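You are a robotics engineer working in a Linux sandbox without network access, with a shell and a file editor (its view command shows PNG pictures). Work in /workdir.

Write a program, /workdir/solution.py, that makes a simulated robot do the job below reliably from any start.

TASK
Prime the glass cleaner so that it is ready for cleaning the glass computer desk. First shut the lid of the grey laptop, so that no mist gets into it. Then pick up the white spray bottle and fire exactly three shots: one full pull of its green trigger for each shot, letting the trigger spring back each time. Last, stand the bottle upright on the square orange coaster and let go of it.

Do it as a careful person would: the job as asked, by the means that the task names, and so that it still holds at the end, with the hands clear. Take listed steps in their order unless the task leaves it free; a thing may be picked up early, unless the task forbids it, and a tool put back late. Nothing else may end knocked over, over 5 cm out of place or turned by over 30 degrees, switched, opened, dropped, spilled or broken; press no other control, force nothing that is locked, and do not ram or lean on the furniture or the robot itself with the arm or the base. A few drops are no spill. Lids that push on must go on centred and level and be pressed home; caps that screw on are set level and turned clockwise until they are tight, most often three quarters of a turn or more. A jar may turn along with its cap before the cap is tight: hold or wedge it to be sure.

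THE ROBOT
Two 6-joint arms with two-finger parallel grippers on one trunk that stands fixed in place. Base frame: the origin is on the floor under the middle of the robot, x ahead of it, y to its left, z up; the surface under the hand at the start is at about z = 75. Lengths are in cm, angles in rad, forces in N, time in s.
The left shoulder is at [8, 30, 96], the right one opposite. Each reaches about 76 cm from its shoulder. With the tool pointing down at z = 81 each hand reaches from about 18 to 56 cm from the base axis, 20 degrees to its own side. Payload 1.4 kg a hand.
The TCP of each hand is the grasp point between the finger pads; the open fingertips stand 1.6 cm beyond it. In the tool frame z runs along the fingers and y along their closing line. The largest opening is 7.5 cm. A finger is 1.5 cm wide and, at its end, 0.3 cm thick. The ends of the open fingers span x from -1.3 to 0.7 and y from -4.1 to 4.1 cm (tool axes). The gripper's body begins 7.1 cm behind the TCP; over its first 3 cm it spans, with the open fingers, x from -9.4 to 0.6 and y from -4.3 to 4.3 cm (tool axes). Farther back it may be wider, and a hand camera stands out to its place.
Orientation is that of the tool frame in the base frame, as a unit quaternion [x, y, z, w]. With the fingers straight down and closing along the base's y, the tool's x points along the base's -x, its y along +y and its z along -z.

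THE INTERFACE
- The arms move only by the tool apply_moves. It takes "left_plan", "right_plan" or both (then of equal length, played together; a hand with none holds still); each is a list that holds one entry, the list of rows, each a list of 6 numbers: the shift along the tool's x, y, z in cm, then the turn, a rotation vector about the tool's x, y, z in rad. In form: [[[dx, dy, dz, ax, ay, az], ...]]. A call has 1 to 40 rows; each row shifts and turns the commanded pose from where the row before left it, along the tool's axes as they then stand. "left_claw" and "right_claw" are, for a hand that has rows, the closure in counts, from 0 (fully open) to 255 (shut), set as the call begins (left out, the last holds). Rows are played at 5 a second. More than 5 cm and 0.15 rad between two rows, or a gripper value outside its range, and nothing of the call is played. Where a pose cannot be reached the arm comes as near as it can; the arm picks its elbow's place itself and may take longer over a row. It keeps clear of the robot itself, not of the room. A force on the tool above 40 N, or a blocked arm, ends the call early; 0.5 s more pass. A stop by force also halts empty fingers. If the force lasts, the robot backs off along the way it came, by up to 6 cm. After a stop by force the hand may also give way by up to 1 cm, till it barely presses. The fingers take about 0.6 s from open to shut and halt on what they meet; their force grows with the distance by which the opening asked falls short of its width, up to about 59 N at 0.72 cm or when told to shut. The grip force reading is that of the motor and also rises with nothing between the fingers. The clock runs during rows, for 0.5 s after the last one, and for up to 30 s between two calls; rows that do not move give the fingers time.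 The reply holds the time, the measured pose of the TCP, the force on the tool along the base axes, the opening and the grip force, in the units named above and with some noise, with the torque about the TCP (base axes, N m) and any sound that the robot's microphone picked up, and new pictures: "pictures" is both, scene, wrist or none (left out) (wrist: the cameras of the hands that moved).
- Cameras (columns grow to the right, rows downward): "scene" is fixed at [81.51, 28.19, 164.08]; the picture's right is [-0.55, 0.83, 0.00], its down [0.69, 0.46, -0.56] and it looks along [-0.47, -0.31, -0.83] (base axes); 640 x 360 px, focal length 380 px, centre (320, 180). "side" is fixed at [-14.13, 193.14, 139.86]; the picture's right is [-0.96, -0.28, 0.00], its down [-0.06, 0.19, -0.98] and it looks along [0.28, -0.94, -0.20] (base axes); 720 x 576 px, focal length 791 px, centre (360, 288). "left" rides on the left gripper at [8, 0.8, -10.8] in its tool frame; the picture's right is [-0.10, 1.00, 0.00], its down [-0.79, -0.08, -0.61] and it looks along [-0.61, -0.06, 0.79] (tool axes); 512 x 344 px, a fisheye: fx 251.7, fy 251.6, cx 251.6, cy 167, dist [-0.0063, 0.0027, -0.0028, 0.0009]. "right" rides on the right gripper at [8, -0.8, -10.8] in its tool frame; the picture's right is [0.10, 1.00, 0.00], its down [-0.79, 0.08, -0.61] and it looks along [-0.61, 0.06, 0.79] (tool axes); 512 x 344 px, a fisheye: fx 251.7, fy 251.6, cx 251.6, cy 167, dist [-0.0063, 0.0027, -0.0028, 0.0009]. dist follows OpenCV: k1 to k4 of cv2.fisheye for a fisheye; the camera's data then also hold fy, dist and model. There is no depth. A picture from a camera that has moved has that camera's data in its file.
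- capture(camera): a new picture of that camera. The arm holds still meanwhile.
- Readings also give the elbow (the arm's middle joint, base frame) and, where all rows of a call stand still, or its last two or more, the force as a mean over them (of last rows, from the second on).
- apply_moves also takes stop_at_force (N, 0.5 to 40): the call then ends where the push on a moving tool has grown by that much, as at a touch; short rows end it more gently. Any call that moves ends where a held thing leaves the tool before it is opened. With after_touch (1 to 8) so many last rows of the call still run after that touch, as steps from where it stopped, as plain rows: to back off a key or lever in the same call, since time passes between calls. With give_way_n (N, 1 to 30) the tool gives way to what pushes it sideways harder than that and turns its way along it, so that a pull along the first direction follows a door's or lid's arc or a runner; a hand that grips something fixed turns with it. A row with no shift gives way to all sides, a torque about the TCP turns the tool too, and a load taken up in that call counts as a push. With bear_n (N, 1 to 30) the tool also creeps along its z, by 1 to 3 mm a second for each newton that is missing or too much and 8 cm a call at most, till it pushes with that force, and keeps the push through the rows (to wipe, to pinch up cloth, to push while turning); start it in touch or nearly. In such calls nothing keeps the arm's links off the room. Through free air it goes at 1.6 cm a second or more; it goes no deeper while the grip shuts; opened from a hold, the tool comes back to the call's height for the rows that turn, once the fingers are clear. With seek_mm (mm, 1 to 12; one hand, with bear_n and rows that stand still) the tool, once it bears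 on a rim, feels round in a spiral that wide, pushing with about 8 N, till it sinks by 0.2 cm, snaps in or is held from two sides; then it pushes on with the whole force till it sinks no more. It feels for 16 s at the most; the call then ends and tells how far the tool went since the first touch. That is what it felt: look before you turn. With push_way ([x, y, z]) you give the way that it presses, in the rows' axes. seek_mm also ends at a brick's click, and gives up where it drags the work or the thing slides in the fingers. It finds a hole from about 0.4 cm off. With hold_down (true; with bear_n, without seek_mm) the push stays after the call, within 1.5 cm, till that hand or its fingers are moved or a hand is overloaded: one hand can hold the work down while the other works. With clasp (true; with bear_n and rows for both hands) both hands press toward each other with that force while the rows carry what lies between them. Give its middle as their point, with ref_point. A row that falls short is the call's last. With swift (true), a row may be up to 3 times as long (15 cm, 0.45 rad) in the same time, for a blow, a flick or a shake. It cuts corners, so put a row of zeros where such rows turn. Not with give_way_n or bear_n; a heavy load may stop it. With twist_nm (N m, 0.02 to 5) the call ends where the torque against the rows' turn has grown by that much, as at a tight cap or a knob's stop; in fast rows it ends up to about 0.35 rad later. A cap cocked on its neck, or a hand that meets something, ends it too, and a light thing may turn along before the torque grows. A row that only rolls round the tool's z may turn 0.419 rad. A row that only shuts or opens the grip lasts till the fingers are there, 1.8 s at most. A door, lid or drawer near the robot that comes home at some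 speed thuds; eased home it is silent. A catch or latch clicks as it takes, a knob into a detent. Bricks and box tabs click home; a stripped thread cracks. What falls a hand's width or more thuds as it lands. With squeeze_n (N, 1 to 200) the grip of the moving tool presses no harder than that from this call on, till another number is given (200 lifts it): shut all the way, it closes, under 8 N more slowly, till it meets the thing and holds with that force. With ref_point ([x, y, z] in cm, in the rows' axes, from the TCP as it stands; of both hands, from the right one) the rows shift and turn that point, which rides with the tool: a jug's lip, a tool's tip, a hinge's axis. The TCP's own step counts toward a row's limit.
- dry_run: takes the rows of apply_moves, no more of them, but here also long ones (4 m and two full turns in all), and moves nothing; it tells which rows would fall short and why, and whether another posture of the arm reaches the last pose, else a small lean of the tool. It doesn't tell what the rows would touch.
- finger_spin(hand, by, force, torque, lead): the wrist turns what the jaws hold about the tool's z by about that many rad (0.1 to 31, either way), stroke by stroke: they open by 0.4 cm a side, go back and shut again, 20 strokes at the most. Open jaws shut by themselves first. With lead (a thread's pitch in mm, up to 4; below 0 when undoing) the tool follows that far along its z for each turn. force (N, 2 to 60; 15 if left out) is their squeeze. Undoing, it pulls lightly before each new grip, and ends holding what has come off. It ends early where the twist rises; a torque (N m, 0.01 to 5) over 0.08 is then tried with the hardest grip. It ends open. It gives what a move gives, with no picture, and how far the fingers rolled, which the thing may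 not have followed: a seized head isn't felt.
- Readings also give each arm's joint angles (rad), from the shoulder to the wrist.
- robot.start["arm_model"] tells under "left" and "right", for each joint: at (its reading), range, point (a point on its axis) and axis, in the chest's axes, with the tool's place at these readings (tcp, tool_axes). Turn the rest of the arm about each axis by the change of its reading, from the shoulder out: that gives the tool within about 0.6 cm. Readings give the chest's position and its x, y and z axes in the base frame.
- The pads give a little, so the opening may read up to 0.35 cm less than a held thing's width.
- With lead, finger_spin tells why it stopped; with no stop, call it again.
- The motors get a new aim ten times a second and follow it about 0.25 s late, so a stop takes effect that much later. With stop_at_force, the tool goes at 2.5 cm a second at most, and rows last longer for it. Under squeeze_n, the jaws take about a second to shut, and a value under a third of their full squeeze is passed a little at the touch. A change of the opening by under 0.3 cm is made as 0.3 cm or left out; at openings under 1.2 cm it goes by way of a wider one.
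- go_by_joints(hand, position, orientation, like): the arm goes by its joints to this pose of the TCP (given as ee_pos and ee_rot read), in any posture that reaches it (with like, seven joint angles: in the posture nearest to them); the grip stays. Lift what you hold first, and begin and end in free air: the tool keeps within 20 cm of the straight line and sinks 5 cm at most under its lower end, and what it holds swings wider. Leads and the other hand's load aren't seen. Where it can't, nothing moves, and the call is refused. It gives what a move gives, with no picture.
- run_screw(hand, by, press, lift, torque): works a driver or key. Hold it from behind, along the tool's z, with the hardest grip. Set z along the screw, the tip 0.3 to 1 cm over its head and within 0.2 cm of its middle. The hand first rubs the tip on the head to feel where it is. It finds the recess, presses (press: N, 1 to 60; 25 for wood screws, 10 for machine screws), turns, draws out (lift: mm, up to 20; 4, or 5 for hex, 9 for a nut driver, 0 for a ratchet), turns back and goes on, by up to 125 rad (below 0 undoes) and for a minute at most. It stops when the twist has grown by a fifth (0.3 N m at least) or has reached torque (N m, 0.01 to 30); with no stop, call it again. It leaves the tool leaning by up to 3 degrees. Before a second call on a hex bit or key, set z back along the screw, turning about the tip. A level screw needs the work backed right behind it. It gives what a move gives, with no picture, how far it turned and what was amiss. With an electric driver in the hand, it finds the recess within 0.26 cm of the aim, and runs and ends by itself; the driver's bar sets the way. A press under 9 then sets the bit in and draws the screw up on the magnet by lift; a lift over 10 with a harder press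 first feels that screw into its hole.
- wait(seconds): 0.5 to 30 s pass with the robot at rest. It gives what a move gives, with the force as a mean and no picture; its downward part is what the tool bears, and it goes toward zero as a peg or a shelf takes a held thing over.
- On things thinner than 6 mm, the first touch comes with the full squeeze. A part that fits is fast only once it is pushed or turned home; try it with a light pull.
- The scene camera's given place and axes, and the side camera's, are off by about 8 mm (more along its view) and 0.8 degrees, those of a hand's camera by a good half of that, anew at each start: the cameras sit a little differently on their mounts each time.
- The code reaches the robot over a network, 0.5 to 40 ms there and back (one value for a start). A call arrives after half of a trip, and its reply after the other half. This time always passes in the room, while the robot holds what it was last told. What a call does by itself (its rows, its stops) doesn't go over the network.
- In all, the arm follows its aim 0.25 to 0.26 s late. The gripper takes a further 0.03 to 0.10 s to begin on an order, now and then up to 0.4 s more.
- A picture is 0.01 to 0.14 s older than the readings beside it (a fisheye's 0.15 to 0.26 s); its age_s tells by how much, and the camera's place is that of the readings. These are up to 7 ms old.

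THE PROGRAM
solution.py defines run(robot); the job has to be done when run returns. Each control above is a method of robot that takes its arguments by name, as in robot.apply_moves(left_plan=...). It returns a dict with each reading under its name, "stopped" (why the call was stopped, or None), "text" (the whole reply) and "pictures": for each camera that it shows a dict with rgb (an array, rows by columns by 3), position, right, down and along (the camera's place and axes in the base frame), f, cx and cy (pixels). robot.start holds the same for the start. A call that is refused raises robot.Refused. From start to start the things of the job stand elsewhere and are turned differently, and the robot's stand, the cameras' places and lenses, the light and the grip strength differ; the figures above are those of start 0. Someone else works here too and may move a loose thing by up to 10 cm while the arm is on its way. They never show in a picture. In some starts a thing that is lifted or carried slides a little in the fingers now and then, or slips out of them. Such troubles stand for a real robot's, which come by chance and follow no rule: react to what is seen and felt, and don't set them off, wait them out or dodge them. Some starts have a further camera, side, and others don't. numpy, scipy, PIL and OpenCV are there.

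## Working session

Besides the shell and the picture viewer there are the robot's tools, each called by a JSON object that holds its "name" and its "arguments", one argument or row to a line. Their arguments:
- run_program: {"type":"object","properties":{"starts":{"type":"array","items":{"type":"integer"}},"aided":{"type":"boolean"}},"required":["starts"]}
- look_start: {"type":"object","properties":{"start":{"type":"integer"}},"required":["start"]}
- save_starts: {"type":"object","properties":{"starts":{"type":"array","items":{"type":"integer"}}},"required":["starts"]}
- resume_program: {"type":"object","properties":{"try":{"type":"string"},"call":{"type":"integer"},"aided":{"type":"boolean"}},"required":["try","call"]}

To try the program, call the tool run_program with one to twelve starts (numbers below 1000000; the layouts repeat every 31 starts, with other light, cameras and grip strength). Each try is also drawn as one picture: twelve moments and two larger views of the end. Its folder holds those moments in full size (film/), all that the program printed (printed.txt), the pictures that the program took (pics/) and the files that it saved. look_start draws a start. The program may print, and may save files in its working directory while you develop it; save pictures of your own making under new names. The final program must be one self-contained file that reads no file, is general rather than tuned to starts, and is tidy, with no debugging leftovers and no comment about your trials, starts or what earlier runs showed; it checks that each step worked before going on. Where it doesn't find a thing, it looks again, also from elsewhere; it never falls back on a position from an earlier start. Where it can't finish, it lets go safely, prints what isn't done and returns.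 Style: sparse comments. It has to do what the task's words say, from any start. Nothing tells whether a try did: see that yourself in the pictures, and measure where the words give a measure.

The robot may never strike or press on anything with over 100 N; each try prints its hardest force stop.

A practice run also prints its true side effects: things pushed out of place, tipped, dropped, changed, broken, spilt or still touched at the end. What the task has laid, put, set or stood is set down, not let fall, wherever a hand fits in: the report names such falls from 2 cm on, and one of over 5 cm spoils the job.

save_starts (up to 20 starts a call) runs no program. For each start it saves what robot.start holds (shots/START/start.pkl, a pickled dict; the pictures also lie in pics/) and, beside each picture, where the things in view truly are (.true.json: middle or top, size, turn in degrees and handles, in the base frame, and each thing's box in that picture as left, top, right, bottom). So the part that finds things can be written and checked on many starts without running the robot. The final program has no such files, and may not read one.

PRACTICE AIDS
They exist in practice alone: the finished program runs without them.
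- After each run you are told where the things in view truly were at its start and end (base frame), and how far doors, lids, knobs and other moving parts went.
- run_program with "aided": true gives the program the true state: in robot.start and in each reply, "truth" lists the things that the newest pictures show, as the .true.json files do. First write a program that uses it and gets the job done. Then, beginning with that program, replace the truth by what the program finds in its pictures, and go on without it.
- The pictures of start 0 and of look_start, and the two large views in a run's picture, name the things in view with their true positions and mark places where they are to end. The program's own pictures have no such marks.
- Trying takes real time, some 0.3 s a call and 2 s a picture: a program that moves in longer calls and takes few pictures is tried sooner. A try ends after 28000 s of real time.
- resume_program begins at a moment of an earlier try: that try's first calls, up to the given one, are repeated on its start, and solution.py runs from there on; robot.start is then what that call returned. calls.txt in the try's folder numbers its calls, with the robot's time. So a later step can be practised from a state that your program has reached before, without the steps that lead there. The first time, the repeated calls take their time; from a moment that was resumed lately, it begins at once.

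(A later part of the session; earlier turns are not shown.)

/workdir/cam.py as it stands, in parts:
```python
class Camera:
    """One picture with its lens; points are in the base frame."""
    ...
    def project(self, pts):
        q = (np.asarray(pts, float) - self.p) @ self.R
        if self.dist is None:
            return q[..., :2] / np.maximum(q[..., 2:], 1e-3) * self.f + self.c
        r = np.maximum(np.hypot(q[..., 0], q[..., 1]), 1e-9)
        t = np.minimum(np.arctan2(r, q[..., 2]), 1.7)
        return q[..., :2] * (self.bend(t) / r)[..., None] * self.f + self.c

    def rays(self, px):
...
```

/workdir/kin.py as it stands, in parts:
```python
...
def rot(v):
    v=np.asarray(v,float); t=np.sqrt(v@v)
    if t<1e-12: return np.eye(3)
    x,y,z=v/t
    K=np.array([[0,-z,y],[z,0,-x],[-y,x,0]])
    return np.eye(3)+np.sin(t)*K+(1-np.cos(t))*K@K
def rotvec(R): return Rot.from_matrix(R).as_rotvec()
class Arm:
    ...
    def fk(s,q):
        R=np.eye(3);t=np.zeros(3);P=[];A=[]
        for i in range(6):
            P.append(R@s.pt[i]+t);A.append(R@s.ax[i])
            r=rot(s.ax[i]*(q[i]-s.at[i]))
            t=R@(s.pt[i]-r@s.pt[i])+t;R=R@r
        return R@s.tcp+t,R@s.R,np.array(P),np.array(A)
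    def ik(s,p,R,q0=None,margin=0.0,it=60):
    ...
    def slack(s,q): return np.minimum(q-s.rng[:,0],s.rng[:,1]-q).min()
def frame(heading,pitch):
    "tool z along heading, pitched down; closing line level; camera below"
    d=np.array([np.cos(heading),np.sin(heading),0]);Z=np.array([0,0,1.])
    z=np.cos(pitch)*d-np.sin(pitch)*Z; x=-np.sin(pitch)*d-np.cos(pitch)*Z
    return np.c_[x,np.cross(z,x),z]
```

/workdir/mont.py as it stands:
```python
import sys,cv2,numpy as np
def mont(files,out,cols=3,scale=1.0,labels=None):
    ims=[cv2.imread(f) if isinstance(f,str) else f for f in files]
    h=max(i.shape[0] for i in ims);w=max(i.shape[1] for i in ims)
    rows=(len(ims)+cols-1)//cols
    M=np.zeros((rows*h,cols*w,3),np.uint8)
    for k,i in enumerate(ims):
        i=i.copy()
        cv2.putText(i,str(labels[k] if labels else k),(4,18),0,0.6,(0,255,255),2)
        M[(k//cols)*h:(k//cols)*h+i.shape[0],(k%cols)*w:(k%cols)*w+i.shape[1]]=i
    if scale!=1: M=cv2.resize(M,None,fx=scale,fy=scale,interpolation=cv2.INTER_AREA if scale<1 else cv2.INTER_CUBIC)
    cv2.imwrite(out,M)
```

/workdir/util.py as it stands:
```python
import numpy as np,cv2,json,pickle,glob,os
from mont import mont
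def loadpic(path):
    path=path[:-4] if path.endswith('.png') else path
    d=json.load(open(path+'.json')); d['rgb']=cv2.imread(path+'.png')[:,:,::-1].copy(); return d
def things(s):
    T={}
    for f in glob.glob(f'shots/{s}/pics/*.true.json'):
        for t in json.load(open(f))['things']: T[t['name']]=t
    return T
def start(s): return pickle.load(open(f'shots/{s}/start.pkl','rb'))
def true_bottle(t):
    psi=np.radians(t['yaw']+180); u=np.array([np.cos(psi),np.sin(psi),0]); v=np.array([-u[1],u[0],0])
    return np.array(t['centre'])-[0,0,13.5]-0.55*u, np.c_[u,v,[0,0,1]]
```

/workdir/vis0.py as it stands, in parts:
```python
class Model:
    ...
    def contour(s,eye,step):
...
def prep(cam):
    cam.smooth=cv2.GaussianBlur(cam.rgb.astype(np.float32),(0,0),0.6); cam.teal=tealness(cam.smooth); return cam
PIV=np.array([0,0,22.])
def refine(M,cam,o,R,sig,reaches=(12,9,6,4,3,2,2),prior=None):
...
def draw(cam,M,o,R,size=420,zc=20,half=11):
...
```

```bash
cd /workdir; cat > t2.py <<'E'
from util import *
from kin import *
np.set_printoptions(suppress=True,linewidth=150,precision=2)
ims=[];lab=[]
for s in (2,8,12,16,17,27):
    L=pickle.load(open(f'runs/005_start{s}/log.pkl','rb'))
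    for h in('left','right'):
        G=[]
        arm=Arm(L['start'],h)
        for e in L['log']:
            if e['h']==h and e['gap']>7:
                g=cv2.GaussianBlur(cv2.cvtColor(e['pic']['rgb'],cv2.COLOR_RGB2GRAY).astype(np.float32),(0,0),0.7)
                g=np.log(g+15)
                G.append(np.minimum(np.hypot(cv2.Sobel(g,-1,1,0),cv2.Sobel(g,-1,0,1)),1.0))
                if s==2:
                    q=np.array(e['q'])[[0,1,3,4,5,6]];p,R=arm.fk(q)[:2]
                    qc,_=arm.ik(*e['cmd'],q0=q)
                    print(h,'fk',p-e['pose'][0],np.degrees(rotvec(R@e['pose'][1].T)),'dq',np.degrees(q-qc), 'cam',(e['pic']['position']-e['pose'][0])@e['pose'][1])
        ims.append(np.median(G,0))
for k,h in enumerate(('left','right')):
    a=np.stack(ims[k::2][:3],-1);b=np.stack(ims[k::2][3:],-1)
    lab+=[(a*255).astype(np.uint8)[100:,60:440],(b*255).astype(np.uint8)[100:,60:440]]
mont(lab,'v/a.png',2,2.2)
E
python3 t2.py
```

```text
left fk [-0.04  0.    0.06] [ 0.04 -0.07 -0.11] dq [ 0.17  0.06  0.17 -0.04  0.19  0.11] cam [  7.97   0.77 -10.77]
left fk [-0.03  0.01 -0.01] [-0.07  0.02 -0.04] dq [-62.72 -29.77  23.66  27.44 -32.18 -65.3 ] cam [  7.96   0.75 -10.72]
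left fk [-0.03  0.01 -0.01] [-0.07  0.02 -0.04] dq [-62.72 -27.72 -11.88  75.93 -32.17 -65.31] cam [  7.96   0.76 -10.71]
left fk [ 0.01 -0.    0.02] [-0.01  0.1  -0.07] dq [-45.74 -49.47  29.71  35.2   10.32 -15.06] cam [  7.92   0.76 -10.74]
left fk [-0.02 -0.01  0.03] [ 0.02  0.07 -0.06] dq [ -79.43  -49.58   29.43   35.31  -74.68 -115.04] cam [  7.94   0.77 -10.76]
left fk [-0.02 -0.03  0.04] [-0.05  0.01 -0.04] dq [-81.17 -35.88 -38.04 142.58 -75.58 -69.53] cam [  7.95   0.76 -10.72]
left fk [-0.03 -0.03  0.03] [ 0.03  0.   -0.01] dq [-43.93 -35.96 -37.96 142.56  11.24 -59.94] cam [  7.94   0.76 -10.73]
left fk [-0.05  0.01  0.06] [ 0.11  0.02 -0.04] dq [-25.74  22.12 -23.39  50.05 -15.82 -56.02] cam [  7.93   0.75 -10.81]
right fk [ 0.   -0.01 -0.01] [ 0.07  0.06 -0.  ] dq [ 0.17 -0.43  0.56 -0.28  0.41  0.34] cam [  7.96  -0.71 -10.79]
right fk [0.01 0.02 0.07] [-0.04 -0.08  0.07] dq [-55.97 -20.44  13.13  28.31 -32.07 -65.3 ] cam [  7.93  -0.7  -10.82]
right fk [0.   0.   0.07] [-0.11 -0.11 -0.06] dq [-55.97 -18.82 -21.6   76.41 -32.06 -65.31] cam [  7.93  -0.68 -10.83]
right fk [-0.01 -0.03  0.03] [0.03 0.02 0.02] dq [ -74.71  -40.08   16.16   37.66  -75.46 -117.79] cam [  7.96  -0.71 -10.83]
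right fk [0.   0.   0.02] [0.03 0.04 0.1 ] dq [-37.02 -40.21  15.8   37.63  11.37 -12.31] cam [  7.94  -0.73 -10.79]
right fk [-0.02  0.04 -0.  ] [ 0.08 -0.04  0.08] dq [-34.31 -28.93 -47.39 144.39  14.09 -59.46] cam [  7.96  -0.68 -10.76]
right fk [-0.    0.02  0.01] [-0.04  0.01 -0.04] dq [-77.06 -28.77 -47.71 144.52 -78.21 -69.78] cam [  7.96  -0.7  -10.82]
right fk [-0.    0.04  0.05] [ 0.07 -0.1  -0.01] dq [-25.51  21.84 -23.28  50.1  -15.77 -56.3 ] cam [  7.98  -0.67 -10.79]
```

View /workdir/v/a.png

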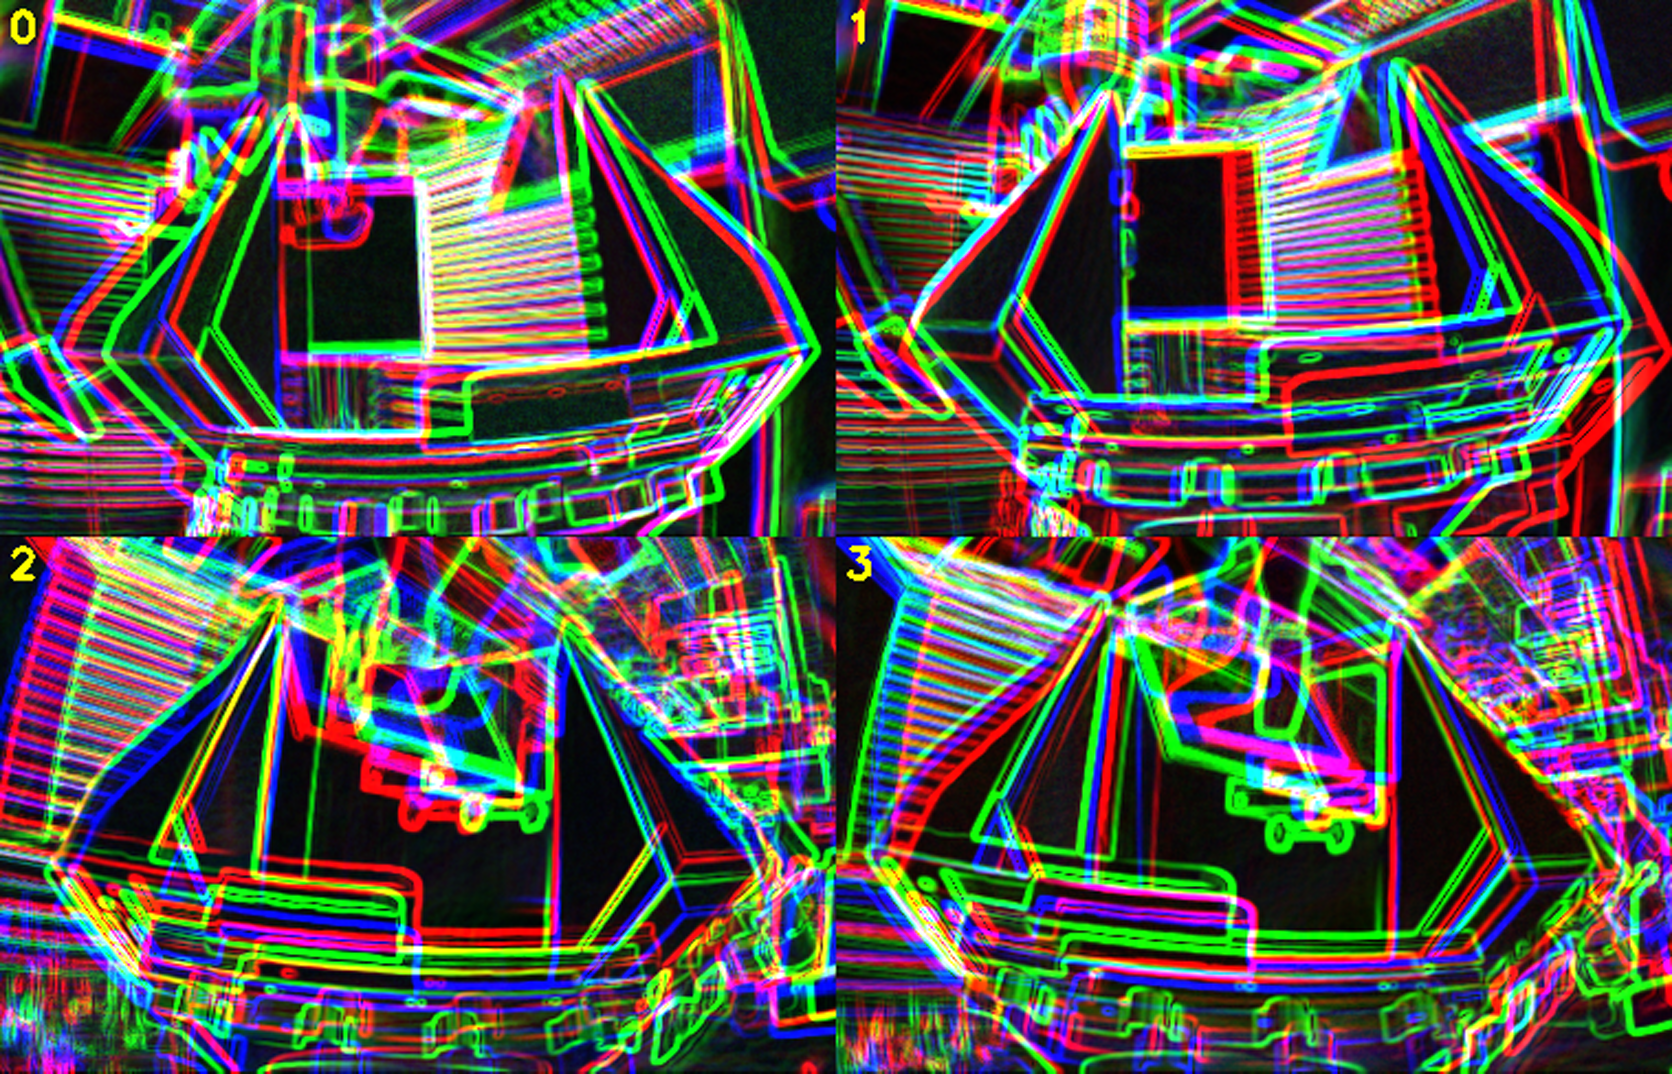

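```bash
cd /workdir; cat runs/005_start2/printed.txt | head; cat runs/005_start2/calls.txt | head -12; python3 - <<'E'
import pickle,numpy as np
L=pickle.load(open('/workdir/runs/005_start2/log.pkl','rb'))
for e in L['log'][:9]: print(e['pose'][0],e['cmd'][0].round(1),e['q'],e['gap'])
print(L['start']['arm_model']['left']['range'])
E
```

```text
1 4.0 s apply_moves
2 4.7 s apply_moves
3 5.5 s apply_moves
4 6.2 s apply_moves
5 6.9 s apply_moves
6 7.7 s apply_moves
7 8.4 s apply_moves
8 9.2 s apply_moves
9 11.3 s apply_moves
10 12.6 s apply_moves
11 16.5 s apply_moves
12 17.2 s apply_moves
[ 26.02  32.98 107.83] [ 26.  33. 108.] [-0.424, -0.358, 0.0, 1.74, 1.522, 1.007, -1.14] 7.5
[ 26.05  33.03 108.06] [ 37.6   4.9 108. ] [-0.424, -0.354, 0.0, 1.73, 1.527, 1.009, -1.14] 7.5
[ 26.05  33.03 108.06] [41.6  1.8 97. ] [-0.424, -0.354, 0.0, 1.73, 1.527, 1.009, -1.14] 7.5
[ 26.04  33.01 108.19] [ 47.7   4.1 101. ] [-0.422, -0.354, 0.0, 1.724, 1.529, 1.009, -1.14] 7.5
[ 26.04  32.97 108.34] [ 40.7  -4.7 101. ] [-0.421, -0.356, 0.0, 1.719, 1.531, 1.009, -1.131] 7.5
[ 26.1   33.01 108.46] [39.8 -1.7 96. ] [-0.421, -0.356, 0.0, 1.714, 1.531, 1.009, -1.131] 7.5
[ 26.1   33.   108.47] [44.6  4.2 96. ] [-0.421, -0.356, 0.0, 1.714, 1.531, 1.009, -1.129] 7.5
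[ 26.2   32.86 108.72] [ 32.  25. 112.] [-0.414, -0.356, 0.0, 1.703, 1.531, 1.011, -1.114] 7.5
[ 26.18  32.87 108.74] [ 32.  25. 112.] [-0.415, -0.356, 0.0, 1.703, 1.531, 1.011, -1.114] 2.5
[[-2.58309, 3.01942], [-1.53589, 2.05949], [0.0, 0.0], [0.03491, 3.05433], [-1.53589, 1.53589], [0.03491, 3.10669], [-2.05949, 2.05949]]
```

View /workdir/runs/005_start2/film/03_9s.png

```text
The path /workdir/runs/005_start2/film/03_9s.png does not exist. Please provide a valid path.
```

```bash
cd /workdir; cat > mot.py <<'E'
D=np.radians
Z=np.array([0,0,1.])
IDX=[0,1,3,4,5,6]
LOG=[]
def pose(r,h): return np.array(r[h+'_ee_pos']),Rot.from_quat(r[h+'_ee_rot']).as_matrix()
class Hand:
    def __init__(s,robot,h):
        s.robot=robot;s.h=h;s.arm=Arm(robot.start,h);s.r=robot.start
        s.goal=s.q();s.aim=s.q();s.bias=np.zeros(6);s.verbose=0
    def q(s): return np.array(s.r[s.h+'_joint angles'])[IDX]
    def pose(s): return s.arm.fk(s.q())[:2]
    def line(s,p,R,q=None):
        q=s.goal if q is None else q
        p0,R0=s.arm.fk(q)[:2];w=rotvec(R0.T@R)
        n=int(max(np.linalg.norm(p-p0)/2,np.linalg.norm(w)/0.08))+1;out=[]
        for f in np.arange(1,n+1)/n:
            q,e=s.arm.ik(p0+(p-p0)*f,R0@rot(w*f),q,0.03)
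            if e>0.1: return None
            out.append(q)
        return out
    def play(s,qs,step=3.0,pad=2,claw=None,bias=None,**kw):
        qs=np.array([s.goal,*qs]);F=[s.arm.fk(q)[:2] for q in qs]
        L=np.r_[0,np.cumsum([max(np.linalg.norm(b[0]-a[0]),30*np.linalg.norm(rotvec(a[1].T@b[1])),25*np.abs(y-x).max())+1e-6 for a,b,x,y in zip(F,F[1:],qs,qs[1:])])]
        n=int(L[-1]/step)+1
        b0=s.aim-s.goal; b1=s.bias if bias is None else bias
        rows=[];a=s.arm.fk(s.aim)[:2]
        for f in np.arange(1,n+1)/n:
            aim=np.array([np.interp(f*L[-1],L,qs[:,j]) for j in range(6)])+b0+(b1-b0)*f
            b=s.arm.fk(aim)[:2]
            rows.append([float(x) for x in (*(a[1].T@(b[0]-a[0])),*rotvec(a[1].T@b[1]))]);a=b
        rows+=[[0]*6]*pad
        q0=s.q()
        for i in range(0,len(rows),40):
            k={s.h+'_plan':[rows[i:i+40]],**kw}
            if claw is not None:k[s.h+'_claw']=claw
            s.r=s.robot.apply_moves(**k)
        s.goal=qs[-1];s.aim=aim;s.bias=b1
        p,R=s.pose();pg,Rg=s.arm.fk(s.goal)[:2]
        LOG.append(dict(h=s.h,q=s.q(),aim=s.aim,goal=s.goal,dq=qs[-1]-qs[-2],q0=q0,F=s.r[s.h+'_ft_force'],gap=s.r[s.h+'_finger_gap'],pic=s.r.get('pictures',{}).get(s.h),pose=(p,R)))
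        extra=[l for l in s.r['text'].split('\n') if not l.startswith(('left','right','chest','clock'))]
        if s.verbose or extra or np.linalg.norm(p-pg)>2: print(s.h,'t',s.r['clock'],'goal',pg.round(1),'err',(p-pg).round(2),np.degrees(rotvec(R@Rg.T)).round(1),'F',s.r[s.h+'_ft_force'],'gap',s.r[s.h+'_finger_gap'],s.r[s.h+'_grip_force'],s.r['stopped'],extra)
    def to(s,p,R,**kw): s.play(s.line(np.array(p,float),R),**kw)
    def swing(s,q,**kw): s.play(np.linspace(s.goal,q,12)[1:],**kw)
def truth(r,name):
    for t in r['truth']:
        if t['name']==name: return t
E
cat > e3.py <<'E'
def run(robot):
    import pickle
    t=truth(robot.start,'spray bottle'); psi=D(t['yaw']+180)
    u=np.array([np.cos(psi),np.sin(psi),0])
    o=np.array(t['centre'])*[1,1,0]+75*Z-0.3*u
    for h,sg in(('left',1),('right',-1)):
        H=Hand(robot,h);arm=H.arm
        park=arm.ik(np.array([34,36*sg,108]),frame(D(5*sg),D(45)))[0]
        H.swing(park,pictures='wrist')
        look=arm.ik(np.array([32,20*sg,108]),frame(D(-35*sg),D(48)))[0]
        H.swing(look,pictures='wrist')
        rad=np.arctan2(o[1]-30*sg,o[0]-6)
        for dh,pit,back,up in((0,45,9,33),(-50,40,7,29),(50,40,7,29),(25,5,9,21),(-25,5,9,21)):
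            hd=rad+D(dh); d=np.array([np.cos(hd),np.sin(hd),0])
            p,R=o-back*d+up*Z,frame(hd,D(pit))
            q,e=arm.ik(p,R)
            q2,e2=arm.ik(p-2*d+Z*(38-up),frame(hd,D(30)))
            if max(e,e2)>0.1 or min(arm.slack(q),arm.slack(q2))<0.05: continue
            H.swing(q2,pad=0);H.swing(q,pictures='wrist');H.swing(q2,pad=0)
        H.swing(arm.ik(np.array([36,25*sg,112]),frame(D(-20*sg),D(15)))[0],pictures='wrist')
        H.play([H.goal],claw=170,pictures='wrist',pad=5)
        H.swing(park,claw=0)
    r=robot.apply_moves(right_plan=[[[0,0,-4,0,0,0]]*8]); print(r['stopped'],r['text'][-400:])
    r=robot.apply_moves(right_plan=[[[0,0,0,0,0,0]]*3]); print(r['right_ee_pos'])
    pickle.dump(dict(log=LOG,start={k:v for k,v in robot.start.items() if k!='pictures'}),open('log.pkl','wb'))
E
cat kin.py mot.py e3.py > solution.py
```

```text
(no output)
```

{"name": "run_program", "arguments": {
  "starts": [2,16,17,27],
  "aided": true
}}

```text
start 2: the program ran to its end; ended at 89 s after 36 calls; force stops 0; side effects: none; picture: runs/006_start2/film.png
truly, at the start (base frame, cm): laptop lid middle [74.7, 9.7, 90.0], turned to 60.0 degrees (shut 0.0, open 115.0); spray bottle middle [48.7, -4.1, 88.5], turned 109.0 degrees; spray bottle trigger middle [49.8, -7.6, 97.5], turned to -0.0 degrees (shut 0.0, open 20.0); band coaster middle [44.7, 14.5, 75.2], turned -15.0 degrees; keyboard middle [39.0, 19.5, 66.9], turned -89.0 degrees; keyboard tray middle [41.8, 13.0, 65.2], slid to 21.0 (shut 0.0, open 24.0); computer mouse middle [37.5, -10.5, 67.5], turned -70.0 degrees; desk sign middle [63.5, 46.0, 78.1], turned -94.0 degrees; note block middle [71.0, -16.0, 77.0], turned -93.0 degrees; laptop stand middle [68.0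, 9.5, 76.5], turned -90.0 degrees; laptop middle [69.0, 9.7, 78.9], turned -90.0 degrees; mobile phone middle [74.0, -18.0, 79.4], turned -75.0 degrees; monitor middle [68.0, -56.0, 96.2], turned -137.0 degrees; computer middle [81.5, 42.5, 88.1], turned 0.0 degrees; headphones middle [81.5, 43.0, 104.4], turned -20.0 degrees
truly, at the end (base frame, cm): laptop lid middle [74.7, 9.7, 90.0], turned to 60.0 degrees (shut 0.0, open 115.0); spray bottle middle [48.7, -4.1, 88.5], turned 109.0 degrees; spray bottle trigger middle [49.8, -7.6, 97.5], turned to -0.0 degrees (shut 0.0, open 20.0); band coaster middle [44.7, 14.5, 75.2], turned -15.0 degrees; desk sign middle [63.5, 46.0, 78.1], turned -94.0 degrees; keyboard middle [39.0, 19.5, 66.9], turned -89.0 degrees
truly, parts that move: laptop lid turns from 0 (shut) to 115 (open) degrees: 60 at the start, 60 to 60 on the way, 60 at the end; spray bottle trigger turns from 0 (shut) to 20 (open) degrees: -0 at the start, -0 to -0 on the way, -0 at the end; keyboard tray slides from 0 (shut) to 240 (open) mm: 210 at the start, 210 to 210 on the way, 210 at the end
None ngles: [-0.489, -0.506, 0.0, 1.381, 1.524, 1.297, -0.284]
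right_elbow: [-3.5, -24.91, 119.1]
right hand out of reach, approached as far as the arm can: row 5 (row 5: joint 4 at its end (1 is at the shoulder); short by 3.7 cm and 0.0 rad)
right joints allow a turn about the tool's z of: [0.0, -2.094]
chest position: [-0.01, 0.0, 96.03]
chest axes: [[1.0, 0.0, 0.0], [0.0, 1.0, 0.0], [0.0, 0.0, 1.0]]
[22.67, -35.12, 119.08]

start 16: the program ran to its end; ended at 93 s after 36 calls; force stops 0; side effects: none; picture: runs/006_start16/film.png
truly, at the start (base frame, cm): laptop lid middle [69.7, 14.7, 90.0], turned to 60.0 degrees (shut 0.0, open 115.0); spray bottle middle [44.9, -17.1, 88.5], turned -47.0 degrees; spray bottle trigger middle [42.4, -14.4, 97.5], turned to -0.0 degrees (shut 0.0, open 20.0); band coaster middle [40.6, -1.3, 75.2], turned 109.0 degrees; keyboard middle [34.0, 24.5, 66.9], turned -89.0 degrees; keyboard tray middle [36.8, 18.0, 65.2], slid to 21.0 (shut 0.0, open 24.0); laptop middle [64.0, 14.7, 78.9], turned -90.0 degrees; laptop stand middle [63.0, 14.5, 76.5], turned -90.0 degrees; desk sign middle [58.5, 51.0, 78.1], turned -94.0 degrees; monitor middle [63.0, -51.0, 96.2], turned -137.0 degrees; computer mouse middle [32.5, -5.5, 67.5], turned -70.0 degrees; note block middle [66.0, -11.0, 77.0], turned -93.0 degrees; mobile phone middle [69.0, -13.0, 79.4], turned -75.0 degrees; computer middle [76.5, 47.5, 88.1], turned 0.0 degrees; headphones middle [76.5, 48.0, 104.4], turned -20.0 degrees
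truly, at the end (base frame, cm): laptop lid middle [69.7, 14.7, 90.0], turned to 60.0 degrees (shut 0.0, open 115.0); spray bottle middle [44.9, -17.1, 88.5], turned -47.0 degrees; spray bottle trigger middle [42.4, -14.4, 97.5], turned to -0.0 degrees (shut 0.0, open 20.0); band coaster middle [40.6, -1.3, 75.2], turned 109.0 degrees; desk sign middle [58.5, 51.0, 78.1], turned -94.0 degrees; keyboard middle [34.0, 24.5, 66.9], turned -89.0 degrees; headphones middle [76.5, 48.0, 104.4], turned -20.0 degrees; computer disc tray middle [76.5, 37.5, 95.3], slid to 0.0 (shut 0.0, open 13.5)
truly, parts that move: laptop lid turns from 0 (shut) to 115 (open) degrees: 60 at the start, 60 to 60 on the way, 60 at the end; spray bottle trigger turns from 0 (shut) to 20 (open) degrees: -0 at the start, -0 to -0 on the way, -0 at the end; keyboard tray slides from 0 (shut) to 240 (open) mm: 210 at the start, 210 to 210 on the way, 210 at the end; monitor power button slides from 0 (shut) to 2 (open) mm: -0 at the start, -0 to -0 on the way, -0 at the end; computer disc tray slides from 0 (shut) to 135 (open) mm: 0 at the start, 0 to 0 on the way, 0 at the end
left t 16.4 goal [ 37.  -13.4  96. ] err [ 0.48 -1.22  7.35] [-11.7  -6.   -0.4] F [-0.3, 0.1, 9.1] gap 7.5 0.1 None []
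None les: [-0.454, -0.497, 0.0, 1.361, 1.525, 1.314, -0.265]
right_elbow: [-3.5, -25.4, 119.2]
right hand out of reach, approached as far as the arm can: row 5 (row 5: joint 4 at its end (1 is at the shoulder); short by 4.1 cm and 0.0 rad)
right joints allow a turn about the tool's z of: [0.175, -2.094]
chest position: [-0.01, 0.01, 95.99]
chest axes: [[1.0, 0.0, 0.0], [0.0, 1.0, 0.0], [0.0, 0.0, 1.0]]
[22.87, -34.78, 119.42]

start 17: the program ran to its end; ended at 76 s after 30 calls; force stops 0; side effects: none; picture: runs/006_start17/film.png
truly, at the start (base frame, cm): laptop lid middle [69.7, 14.7, 90.0], turned to 60.0 degrees (shut 0.0, open 115.0); spray bottle middle [39.7, -13.3, 88.5], turned -131.0 degrees; spray bottle trigger middle [42.1, -10.5, 97.5], turned to -0.0 degrees (shut 0.0, open 20.0); band coaster middle [41.7, 6.5, 75.2], turned -50.0 degrees; keyboard middle [34.0, 24.5, 66.9], turned -89.0 degrees; keyboard tray middle [36.8, 18.0, 65.2], slid to 21.0 (shut 0.0, open 24.0); desk sign middle [58.5, 51.0, 78.1], turned -94.0 degrees; laptop middle [64.0, 14.7, 78.9], turned -90.0 degrees; laptop stand middle [63.0, 14.5, 76.5], turned -90.0 degrees; monitor middle [63.0, -51.0, 96.2], turned -137.0 degrees; computer mouse middle [32.5, -5.5, 67.5], turned -70.0 degrees; note block middle [66.0, -11.0, 77.0], turned -93.0 degrees; mobile phone middle [69.0, -13.0, 79.4], turned -75.0 degrees; computer disc tray middle [76.5, 37.5, 95.3], slid to 0.0 (shut 0.0, open 13.5); computer middle [76.5, 47.5, 88.1], turned 0.0 degrees; headphones middle [76.5, 48.0, 104.4], turned -20.0 degrees
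truly, at the end (base frame, cm): laptop lid middle [69.7, 14.7, 90.0], turned to 60.0 degrees (shut 0.0, open 115.0); spray bottle middle [39.7, -13.3, 88.5], turned -131.0 degrees; spray bottle trigger middle [42.1, -10.5, 97.5], turned to -0.0 degrees (shut 0.0, open 20.0); band coaster middle [41.7, 6.5, 75.2], turned -50.0 degrees; desk sign middle [58.5, 51.0, 78.1], turned -94.0 degrees; headphones middle [76.5, 48.0, 104.4], turned -20.0 degrees; keyboard middle [34.0, 24.5, 66.9], turned -89.0 degrees; computer disc tray middle [76.5, 37.5, 95.3], slid to 0.0 (shut 0.0, open 13.5)
truly, parts that move: laptop lid turns from 0 (shut) to 115 (open) degrees: 60 at the start, 60 to 60 on the way, 60 at the end; spray bottle trigger turns from 0 (shut) to 20 (open) degrees: -0 at the start, -0 to -0 on the way, -0 at the end; keyboard tray slides from 0 (shut) to 240 (open) mm: 210 at the start, 210 to 210 on the way, 210 at the end; computer disc tray slides from 0 (shut) to 135 (open) mm: 0 at the start, 0 to 0 on the way, 0 at the end; monitor power button slides from 0 (shut) to 2 (open) mm: -0 at the start, -0 to -0 on the way, -0 at the end
None ngles: [-0.511, -0.51, 0.0, 1.384, 1.524, 1.279, -0.305]
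right_elbow: [-3.48, -24.7, 119.11]
right hand out of reach, approached as far as the arm can: row 5 (row 5: joint 4 at its end (1 is at the shoulder); short by 4.4 cm and 0.0 rad)
right joints allow a turn about the tool's z of: [0.0, -2.094]
chest position: [0.02, -0.0, 96.01]
chest axes: [[1.0, 0.0, 0.0], [0.0, 1.0, 0.0], [0.0, 0.0, 1.0]]
[22.55, -35.29, 119.06]

start 27: the program ran to its end; ended at 89 s after 36 calls; force stops 0; side effects: none; picture: runs/006_start27/film.png
truly, at the start (base frame, cm): laptop lid middle [69.7, 14.7, 90.0], turned to 60.0 degrees (shut 0.0, open 115.0); spray bottle middle [47.5, -15.1, 88.5], turned 176.0 degrees; spray bottle trigger middle [51.2, -15.4, 97.5], turned to -0.0 degrees (shut 0.0, open 20.0); band coaster middle [39.9, 10.3, 75.2], turned -83.0 degrees; keyboard middle [34.0, 24.5, 66.9], turned -89.0 degrees; keyboard tray middle [36.8, 18.0, 65.2], slid to 21.0 (shut 0.0, open 24.0); desk sign middle [58.5, 51.0, 78.1], turned -94.0 degrees; laptop middle [64.0, 14.7, 78.9], turned -90.0 degrees; laptop stand middle [63.0, 14.5, 76.5], turned -90.0 degrees; monitor middle [63.0, -51.0, 96.2], turned -137.0 degrees; computer mouse middle [32.5, -5.5, 67.5], turned -70.0 degrees; note block middle [66.0, -11.0, 77.0], turned -93.0 degrees; mobile phone middle [69.0, -13.0, 79.4], turned -75.0 degrees; monitor power button middle [43.5, -66.8, 84.6], slid to -0.0 (shut 0.0, open 0.2); computer middle [76.5, 47.5, 88.1], turned 0.0 degrees; headphones middle [76.5, 48.0, 104.4], turned -20.0 degrees
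truly, at the end (base frame, cm): laptop lid middle [69.7, 14.7, 90.0], turned to 60.0 degrees (shut 0.0, open 115.0); spray bottle middle [47.5, -15.1, 88.5], turned 176.0 degrees; spray bottle trigger middle [51.2, -15.4, 97.5], turned to -0.0 degrees (shut 0.0, open 20.0); band coaster middle [39.9, 10.3, 75.2], turned -83.0 degrees; desk sign middle [58.5, 51.0, 78.1], turned -94.0 degrees; headphones middle [76.5, 48.0, 104.4], turned -20.0 degrees; keyboard middle [34.0, 24.5, 66.9], turned -89.0 degrees; computer disc tray middle [76.5, 37.5, 95.3], slid to 0.0 (shut 0.0, open 13.5)
truly, parts that move: laptop lid turns from 0 (shut) to 115 (open) degrees: 60 at the start, 60 to 60 on the way, 60 at the end; spray bottle trigger turns from 0 (shut) to 20 (open) degrees: -0 at the start, -0 to -0 on the way, -0 at the end; keyboard tray slides from 0 (shut) to 240 (open) mm: 210 at the start, 210 to 210 on the way, 210 at the end; monitor power button slides from 0 (shut) to 2 (open) mm: -0 at the start, -0 to -0 on the way, -0 at the end; computer disc tray slides from 0 (shut) to 135 (open) mm: 0 at the start, 0 to 0 on the way, 0 at the end
None es: [-0.473, -0.506, 0.0, 1.375, 1.524, 1.307, -0.281]
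right_elbow: [-3.6, -25.09, 119.11]
right hand out of reach, approached as far as the arm can: row 5 (row 5: joint 4 at its end (1 is at the shoulder); short by 3.8 cm and 0.0 rad)
right joints allow a turn about the tool's z of: [0.175, -2.094]
chest position: [-0.0, 0.01, 95.99]
chest axes: [[1.0, 0.0, 0.0], [0.0, 1.0, 0.0], [0.0, 0.0, 1.0]]
[22.7, -35.01, 119.21]
```

```bash
cd /workdir; cat > t3.py <<'E'
from util import *
from kin import *
np.set_printoptions(suppress=True,linewidth=150,precision=2)
for s in (2,16,17,27):
    L=pickle.load(open(f'runs/006_start{s}/log.pkl','rb'))
    for h in('left','right'):
        E=[e for e in L['log'] if e['h']==h]
        err=np.degrees([e['q']-e['aim'] for e in E]);dq=np.degrees([e['q']-e['q0'] for e in E])
        ok=np.abs(err).max(1)<4
        out=[]
        for j in range(6):
            m=ok&(np.abs(dq[:,j])>2)
            A=np.c_[np.ones(m.sum()),np.sign(dq[m,j])];x=np.linalg.lstsq(A,err[m,j],rcond=None)[0]
            out.append('%5.2f %5.2f (%.2f)'%(x[0],x[1],np.std(err[m,j]-A@x)))
        print(s,h,' | '.join(out))
        for e,o,k in zip(E,ok,err):
            if not o: print('   ',k,e['q'],e['aim'])
E
python3 t3.py; python3 -c "
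from mont import *
import glob
f=sorted(glob.glob('runs/006_start16/film/*'));print(f)
mont(f[1:4],'v/a.png',3,0.9)"
```

```text
2 left -0.02 -0.26 (0.17) | -0.27 -0.41 (0.28) |  0.11 -0.40 (0.28) |  0.18 -0.58 (0.38) | -0.02 -0.45 (0.20) |  0.09 -0.40 (0.19)
2 right -0.02 -0.21 (0.17) | -0.11 -0.41 (0.41) |  0.37 -0.60 (0.49) | -0.17 -0.42 (0.28) | -0.12 -0.43 (0.28) | -0.15 -0.40 (0.20)
16 left  0.06 -0.09 (0.13) | -0.17 -0.31 (0.39) |  0.04 -0.54 (0.51) |  0.08 -0.57 (0.27) |  0.01 -0.34 (0.16) |  0.03 -0.23 (0.08)
    [ 0.04 -3.11 -2.49 -8.07 -0.35 -0.89] [ 1.15  0.41  2.03 -1.    2.27  0.06] [ 1.15  0.47  2.08 -0.86  2.27  0.07]
16 right  0.02 -0.20 (0.21) | -0.12 -0.42 (0.28) |  0.02 -0.49 (0.38) |  0.29 -0.42 (0.32) | -0.02 -0.38 (0.24) |  0.01 -0.14 (0.18)
17 left  0.08 -0.20 (0.34) | -0.07 -0.43 (0.31) |  0.05 -0.53 (0.21) |  0.09 -0.54 (0.25) |  0.16 -0.16 (0.30) |  0.02 -0.24 (0.29)
17 right -0.03 -0.31 (0.20) | -0.33 -0.49 (0.33) |  0.17 -0.62 (0.20) |  0.28 -0.72 (0.43) | -0.01 -0.37 (0.22) | -0.09 -0.36 (0.26)
27 left -0.18 -0.14 (0.20) | -0.19 -0.48 (0.26) |  0.28 -0.55 (0.24) | -0.08 -0.43 (0.20) | -0.15 -0.39 (0.16) | -0.13 -0.25 (0.18)
27 right  0.06 -0.15 (0.13) |  0.10 -0.36 (0.15) |  0.04 -0.48 (0.36) | -0.05 -0.39 (0.38) | -0.05 -0.39 (0.20) | -0.06 -0.30 (0.21)
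['runs/006_start16/film/00_0s.png', 'runs/006_start16/film/01_5s.png', 'runs/006_start16/film/02_16s.png', 'runs/006_start16/film/03_22s.png', 'runs/006_start16/film/04_30s.png', 'runs/006_start16/film/05_42s.png', 'runs/006_start16/film/06_50s.png', 'runs/006_start16/film/07_68s.png', 'runs/006_start16/film/08_75s.png', 'runs/006_start16/film/09_82s.png', 'runs/006_start16/film/10_93s.png', 'runs/006_start16/film/11_93s.png']
```

View /workdir/v/a.png

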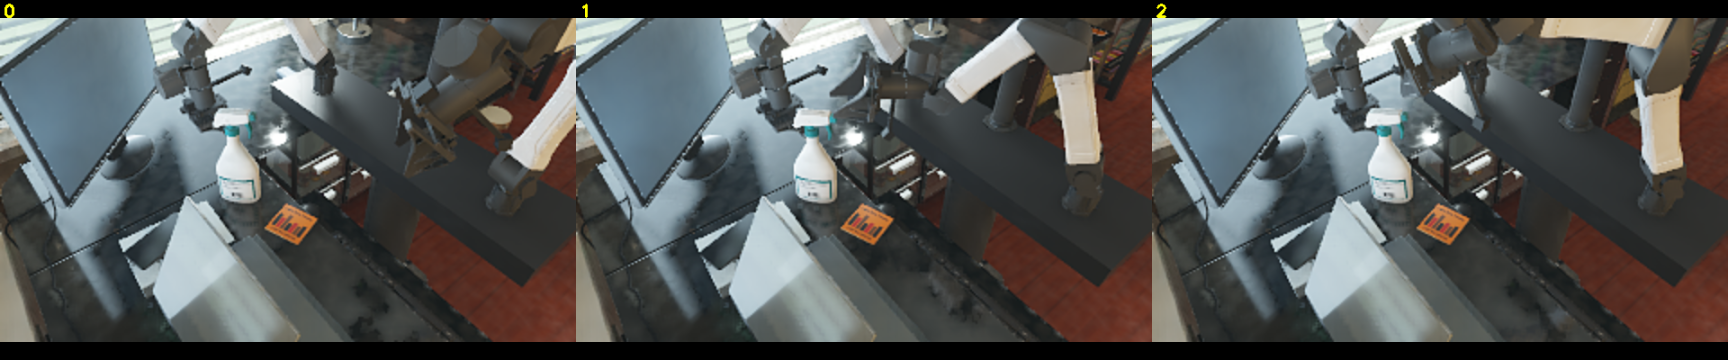

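```bash
cd /workdir; cat >> vis0.py <<'E'
def maps(cam):
    g=np.log(cam.smooth+25)
    gx=cv2.Sobel(g,-1,1,0)/8;gy=cv2.Sobel(g,-1,0,1)/8
    cam.ridges=[np.minimum(1,np.linalg.norm(gx*np.cos(a)+gy*np.sin(a),axis=2)/0.25) for a in np.arange(6)*np.pi/6]
    return cam
def shift_search(M,cam,o,R,span):
    eye=R.T@(cam.p-o); dist=np.linalg.norm(eye-PIV); scale=cam.f[0]/dist
    p,nr,inner,outer,wt=M.contour(eye,0.6)
    P=o+p@R.T; a=cam.project(P); n=cam.project(P+0.05*nr@R.T)-a; n/=np.linalg.norm(n,axis=1)[:,None]
    k=max(1,int(scale/5)); 
    if k not in cam.cache:
        small=lambda m:cv2.resize(m,None,fx=1/k,fy=1/k,interpolation=cv2.INTER_AREA)
        pad=lambda m:np.pad(cv2.GaussianBlur(m,(0,0),0.9),400)
        cam.cache[k]=[pad(small(cam.teal))]+[pad(cv2.dilate(small(m),np.ones((3,3)))) for m in cam.ridges]
    T,*G=cam.cache[k]
    s=int(span*scale/k)+1;S=np.zeros((2*s+1,2*s+1),np.float32)
    def patch(m,x):
        i,j=np.clip(np.round((x+0.5)/k-0.5).astype(int)+400-s,0,np.array(m.shape[::-1])-2*s-1)
        return m[j:j+2*s+1,i:i+2*s+1]
    d=max(1.5*k,0.35*scale)
    teal=inner==TEAL; white=inner==WHITE
    for x,m,w in zip(a[teal],n[teal],wt[teal]/max(wt[teal].sum(),25)):
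        S+=w*(patch(T,x-d*m)-0.7*patch(T,x+1.5*d*m))
    for x,m,w in zip(a[white],n[white],wt[white]/max(wt[white].sum(),25)):
        S+=w*(0.5*patch(G[int(round(np.arctan2(m[1],m[0])/np.pi*6))%6],x)-patch(T,x-2*d*m))
    j,i=np.unravel_index(S.argmax(),S.shape)
    return S[j,i],np.array([i-s,j-s])*k
def turn_about_camera(cam,o,R,shift):
    c=o+R@PIV; a=(c-cam.p)/np.linalg.norm(c-cam.p); b=cam.rays(cam.project(c)+shift)
    w=np.cross(a,b); T=rot(w)
    return cam.p+T@(c-cam.p)-R@PIV,R
E
sed -i 's/cam.teal=tealness(cam.smooth); return cam/cam.teal=tealness(cam.smooth); cam.cache={}; return maps(cam)/' vis0.py
cat > t4.py <<'E'
from util import *
from kin import *
np.set_printoptions(suppress=True,linewidth=150,precision=2)
for f in('cam','bot0','vis0'): exec(open(f+'.py').read())
import time
M=Model(PAR);ims=[];lab=[];out=[]
for s in (2,16,17,27):
    L=pickle.load(open(f'runs/006_start{s}/log.pkl','rb'))
    o,R=true_bottle(things(s)['spray bottle']);o=o+0.25*R[:,0]
    for i,e in enumerate(L['log']):
        if e['pic'] is None or e['gap']<7: continue
        c=prep(Camera(e['pic']));dist=np.linalg.norm(c.p-o-PIV)
        px=c.project(o+PIV)
        if not(20<px[0]<490 and 15<px[1]<260) or dist>45: continue
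        sc,sh=shift_search(M,c,o,R,1.5+0.14*dist)
        o1,R1=turn_about_camera(c,o,R,sh)
        o1,R1,I=refine(M,c,o1,R1,[1.5]*3+[0.07]*3,(9,7,6,4,3,2,2),prior=(o1,R))
        t=I['inner']==TEAL;good=((I['q']>0.4)&(np.abs(I['off'])<1.5))[t].mean()
        tcp=e['pose'][0]; seen=o1+R1@R.T@(tcp-o)
        print(s,e['h'][0],i,'%.2f %.2f'%(sc,good),'d %.0f'%dist,'tcp err',tcp-seen,'rot',np.degrees(rotvec(R@R1.T)),'tool',np.degrees(rotvec(R@R1.T))@e['pose'][1])
        ims.append(draw(c,M,o1,R1,size=320,half=10));lab.append(f"{s}{e['h'][0]}{i}")
        out.append((s,i,e,o1,R1,good))
pickle.dump(out,open('fits.pkl','wb'))
mont(ims[:30],'v/a.png',6,1,lab)
E
python3 t4.py
```

```text
2 l 1 0.64 0.70 d 44 tcp err [ 0.86  1.53 -1.23] rot [ 0.91 -0.39 -1.07] tool [-0.    0.2   1.44]
2 l 3 0.64 0.57 d 26 tcp err [ 0.36  1.   -0.81] rot [ 1.57 -1.71 -0.57] tool [-1.2  -0.36  2.04]
2 l 6 0.32 0.45 d 22 tcp err [ 0.46  0.83 -0.81] rot [3.29 0.43 2.05] tool [-2.33  1.17  2.91]
2 l 9 0.54 0.41 d 22 tcp err [ 0.94  0.4  -1.24] rot [-0.48 -1.23 -0.57] tool [ 0.49 -0.99  0.93]
2 l 11 0.55 0.60 d 43 tcp err [ 0.75  0.74 -0.73] rot [0.59 0.46 0.46] tool [-0.54  0.64  0.26]
2 r 14 0.93 0.83 d 44 tcp err [-0.69 -0.53  0.08] rot [-0.66 -4.56  0.82] tool [-0.4  -4.61 -0.74]
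2 r 15 1.07 0.83 d 39 tcp err [-0.34  0.37  1.45] rot [ 1.29 -2.43 -0.63] tool [ 0.67 -2.73  0.25]
2 r 17 1.09 0.82 d 26 tcp err [-1.02  0.79  0.84] rot [ 2.41 -4.87 -2.58] tool [ 2.19 -5.41  1.47]
2 r 20 0.64 0.66 d 22 tcp err [-0.71  1.07 -0.2 ] rot [ 2.57 -1.45 -0.24] tool [-1.67 -0.55  2.38]
2 r 23 0.99 0.84 d 22 tcp err [ 0.25 -0.15  0.41] rot [ 3.01 -4.25 -1.59] tool [ 3.63 -3.59 -1.89]
2 r 26 0.53 0.48 d 22 tcp err [-1.78 -0.38  1.08] rot [ 2.44 -3.31 -0.9 ] tool [ 1.05 -3.84 -1.35]
2 r 29 0.53 0.53 d 22 tcp err [-1.16  0.1   1.26] rot [ 1.1  -1.48 -0.46] tool [ 0.37 -1.6   0.96]
16 l 3 0.75 0.83 d 26 tcp err [-0.38  1.95 -0.54] rot [ 1.34 -0.23 -3.62] tool [1.88 0.89 3.26]
16 l 9 0.47 0.53 d 22 tcp err [ 0.09  1.45 -1.6 ] rot [-1.96 -0.88 -2.11] tool [ 2.05 -2.14  0.53]
16 r 14 0.95 0.91 d 33 tcp err [ 1.24 -0.39 -1.02] rot [3.32 1.59 2.98] tool [-4.34  1.88  0.09]
16 r 15 1.00 0.88 d 29 tcp err [ 0.13 -0.21 -1.34] rot [ 1.57  3.61 -0.27] tool [-2.3   2.1   2.42]
16 r 17 1.02 0.87 d 26 tcp err [-0.2  -0.69 -1.65] rot [2.72 1.01 0.08] tool [-2.09  0.11  2.01]
16 r 20 0.80 0.68 d 22 tcp err [-0.03 -1.   -0.88] rot [-1.57  1.9  -0.07] tool [ 1.55  0.78 -1.76]
16 r 23 0.96 0.85 d 22 tcp err [-0.17  0.2   0.39] rot [ 0.2   3.47 -1.41] tool [-1.01  1.09  3.44]
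16 r 26 0.48 0.42 d 22 tcp err [ 0.94 -0.42 -1.73] rot [ 2.96 -0.1   1.93] tool [-2.08 -2.1   1.93]
16 r 29 0.52 0.34 d 22 tcp err [ 0.55  0.23 -2.23] rot [-1.38  1.21 -0.45] tool [ 0.58  1.03 -1.47]
17 l 3 0.91 0.77 d 26 tcp err [-1.4   0.66  0.03] rot [-2.88 -1.24  3.05] tool [-1.63 -3.04 -2.69]
17 l 6 0.46 0.31 d 22 tcp err [-0.44  0.77 -0.71] rot [-2.93 -2.54 -4.11] tool [ 4.25 -3.56 -1.09]
17 l 9 0.46 0.48 d 22 tcp err [-0.7   0.77 -0.25] rot [-3.06  1.05 -1.29] tool [ 1.4  -2.77 -1.59]
17 r 14 0.68 0.30 d 32 tcp err [-0.25  0.09 -0.63] rot [0.05 1.05 0.76] tool [-0.5   1.05 -0.57]
17 r 15 0.64 0.34 d 27 tcp err [-0.36 -0.48 -0.78] rot [-1.22 -1.85  1.22] tool [ 0.7  -0.84 -2.28]
17 r 17 0.65 0.63 d 26 tcp err [ 0.1  -0.09 -0.9 ] rot [-3.01 -1.76  1.95] tool [ 1.06 -0.24 -3.84]
17 r 20 0.54 0.38 d 22 tcp err [ 0.44  0.22 -0.51] rot [-0.61 -0.51 -0.62] tool [ 0.69  0.16 -0.72]
17 r 23 0.31 0.33 d 22 tcp err [-0.48 -0.3  -0.57] rot [-4.64  0.41 -0.07] tool [ 0.49  0.52 -4.61]
27 l 3 0.69 0.74 d 26 tcp err [-0.14 -1.36  0.64] rot [-0.2   4.61  3.52] tool [-0.02  2.95 -5.  ]
27 l 6 0.37 0.35 d 22 tcp err [-0.64 -0.3   0.52] rot [-3.69  1.57  0.44] tool [-0.12  0.   -4.03]
27 l 9 0.41 0.36 d 22 tcp err [-1.46 -0.69  0.96] rot [0.51 4.01 2.06] tool [-1.74  1.71 -3.83]
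27 r 14 0.79 0.85 d 36 tcp err [-0.1  -0.87  1.32] rot [ 1.71  2.4  -0.93] tool [-0.41  2.54  1.71]
27 r 15 0.77 0.57 d 32 tcp err [-0.22  0.46 -0.1 ] rot [ 0.43  0.57 -3.49] tool [1.84 0.23 3.04]
27 r 17 0.73 0.70 d 26 tcp err [-0.43 -0.32  0.37] rot [ 2.84  1.51 -1.94] tool [-0.88  0.44  3.63]
27 r 20 0.76 0.82 d 22 tcp err [-0.39 -0.01  0.16] rot [ 2.09 -0.91  0.51] tool [-1.84  0.26  1.42]
27 r 23 0.95 0.76 d 22 tcp err [-0.24 -0.43  0.17] rot [-0.09  4.29 -1.95] tool [-1.07  1.52  4.33]
27 r 26 0.51 0.62 d 22 tcp err [-0.67 -0.58 -0.1 ] rot [3.44 3.28 1.04] tool [-1.44 -0.1   4.65]
27 r 29 0.48 0.46 d 22 tcp err [-0.81 -0.19 -0.04] rot [ 2.63 -0.72  0.17] tool [-0.41 -0.49  2.65]
```

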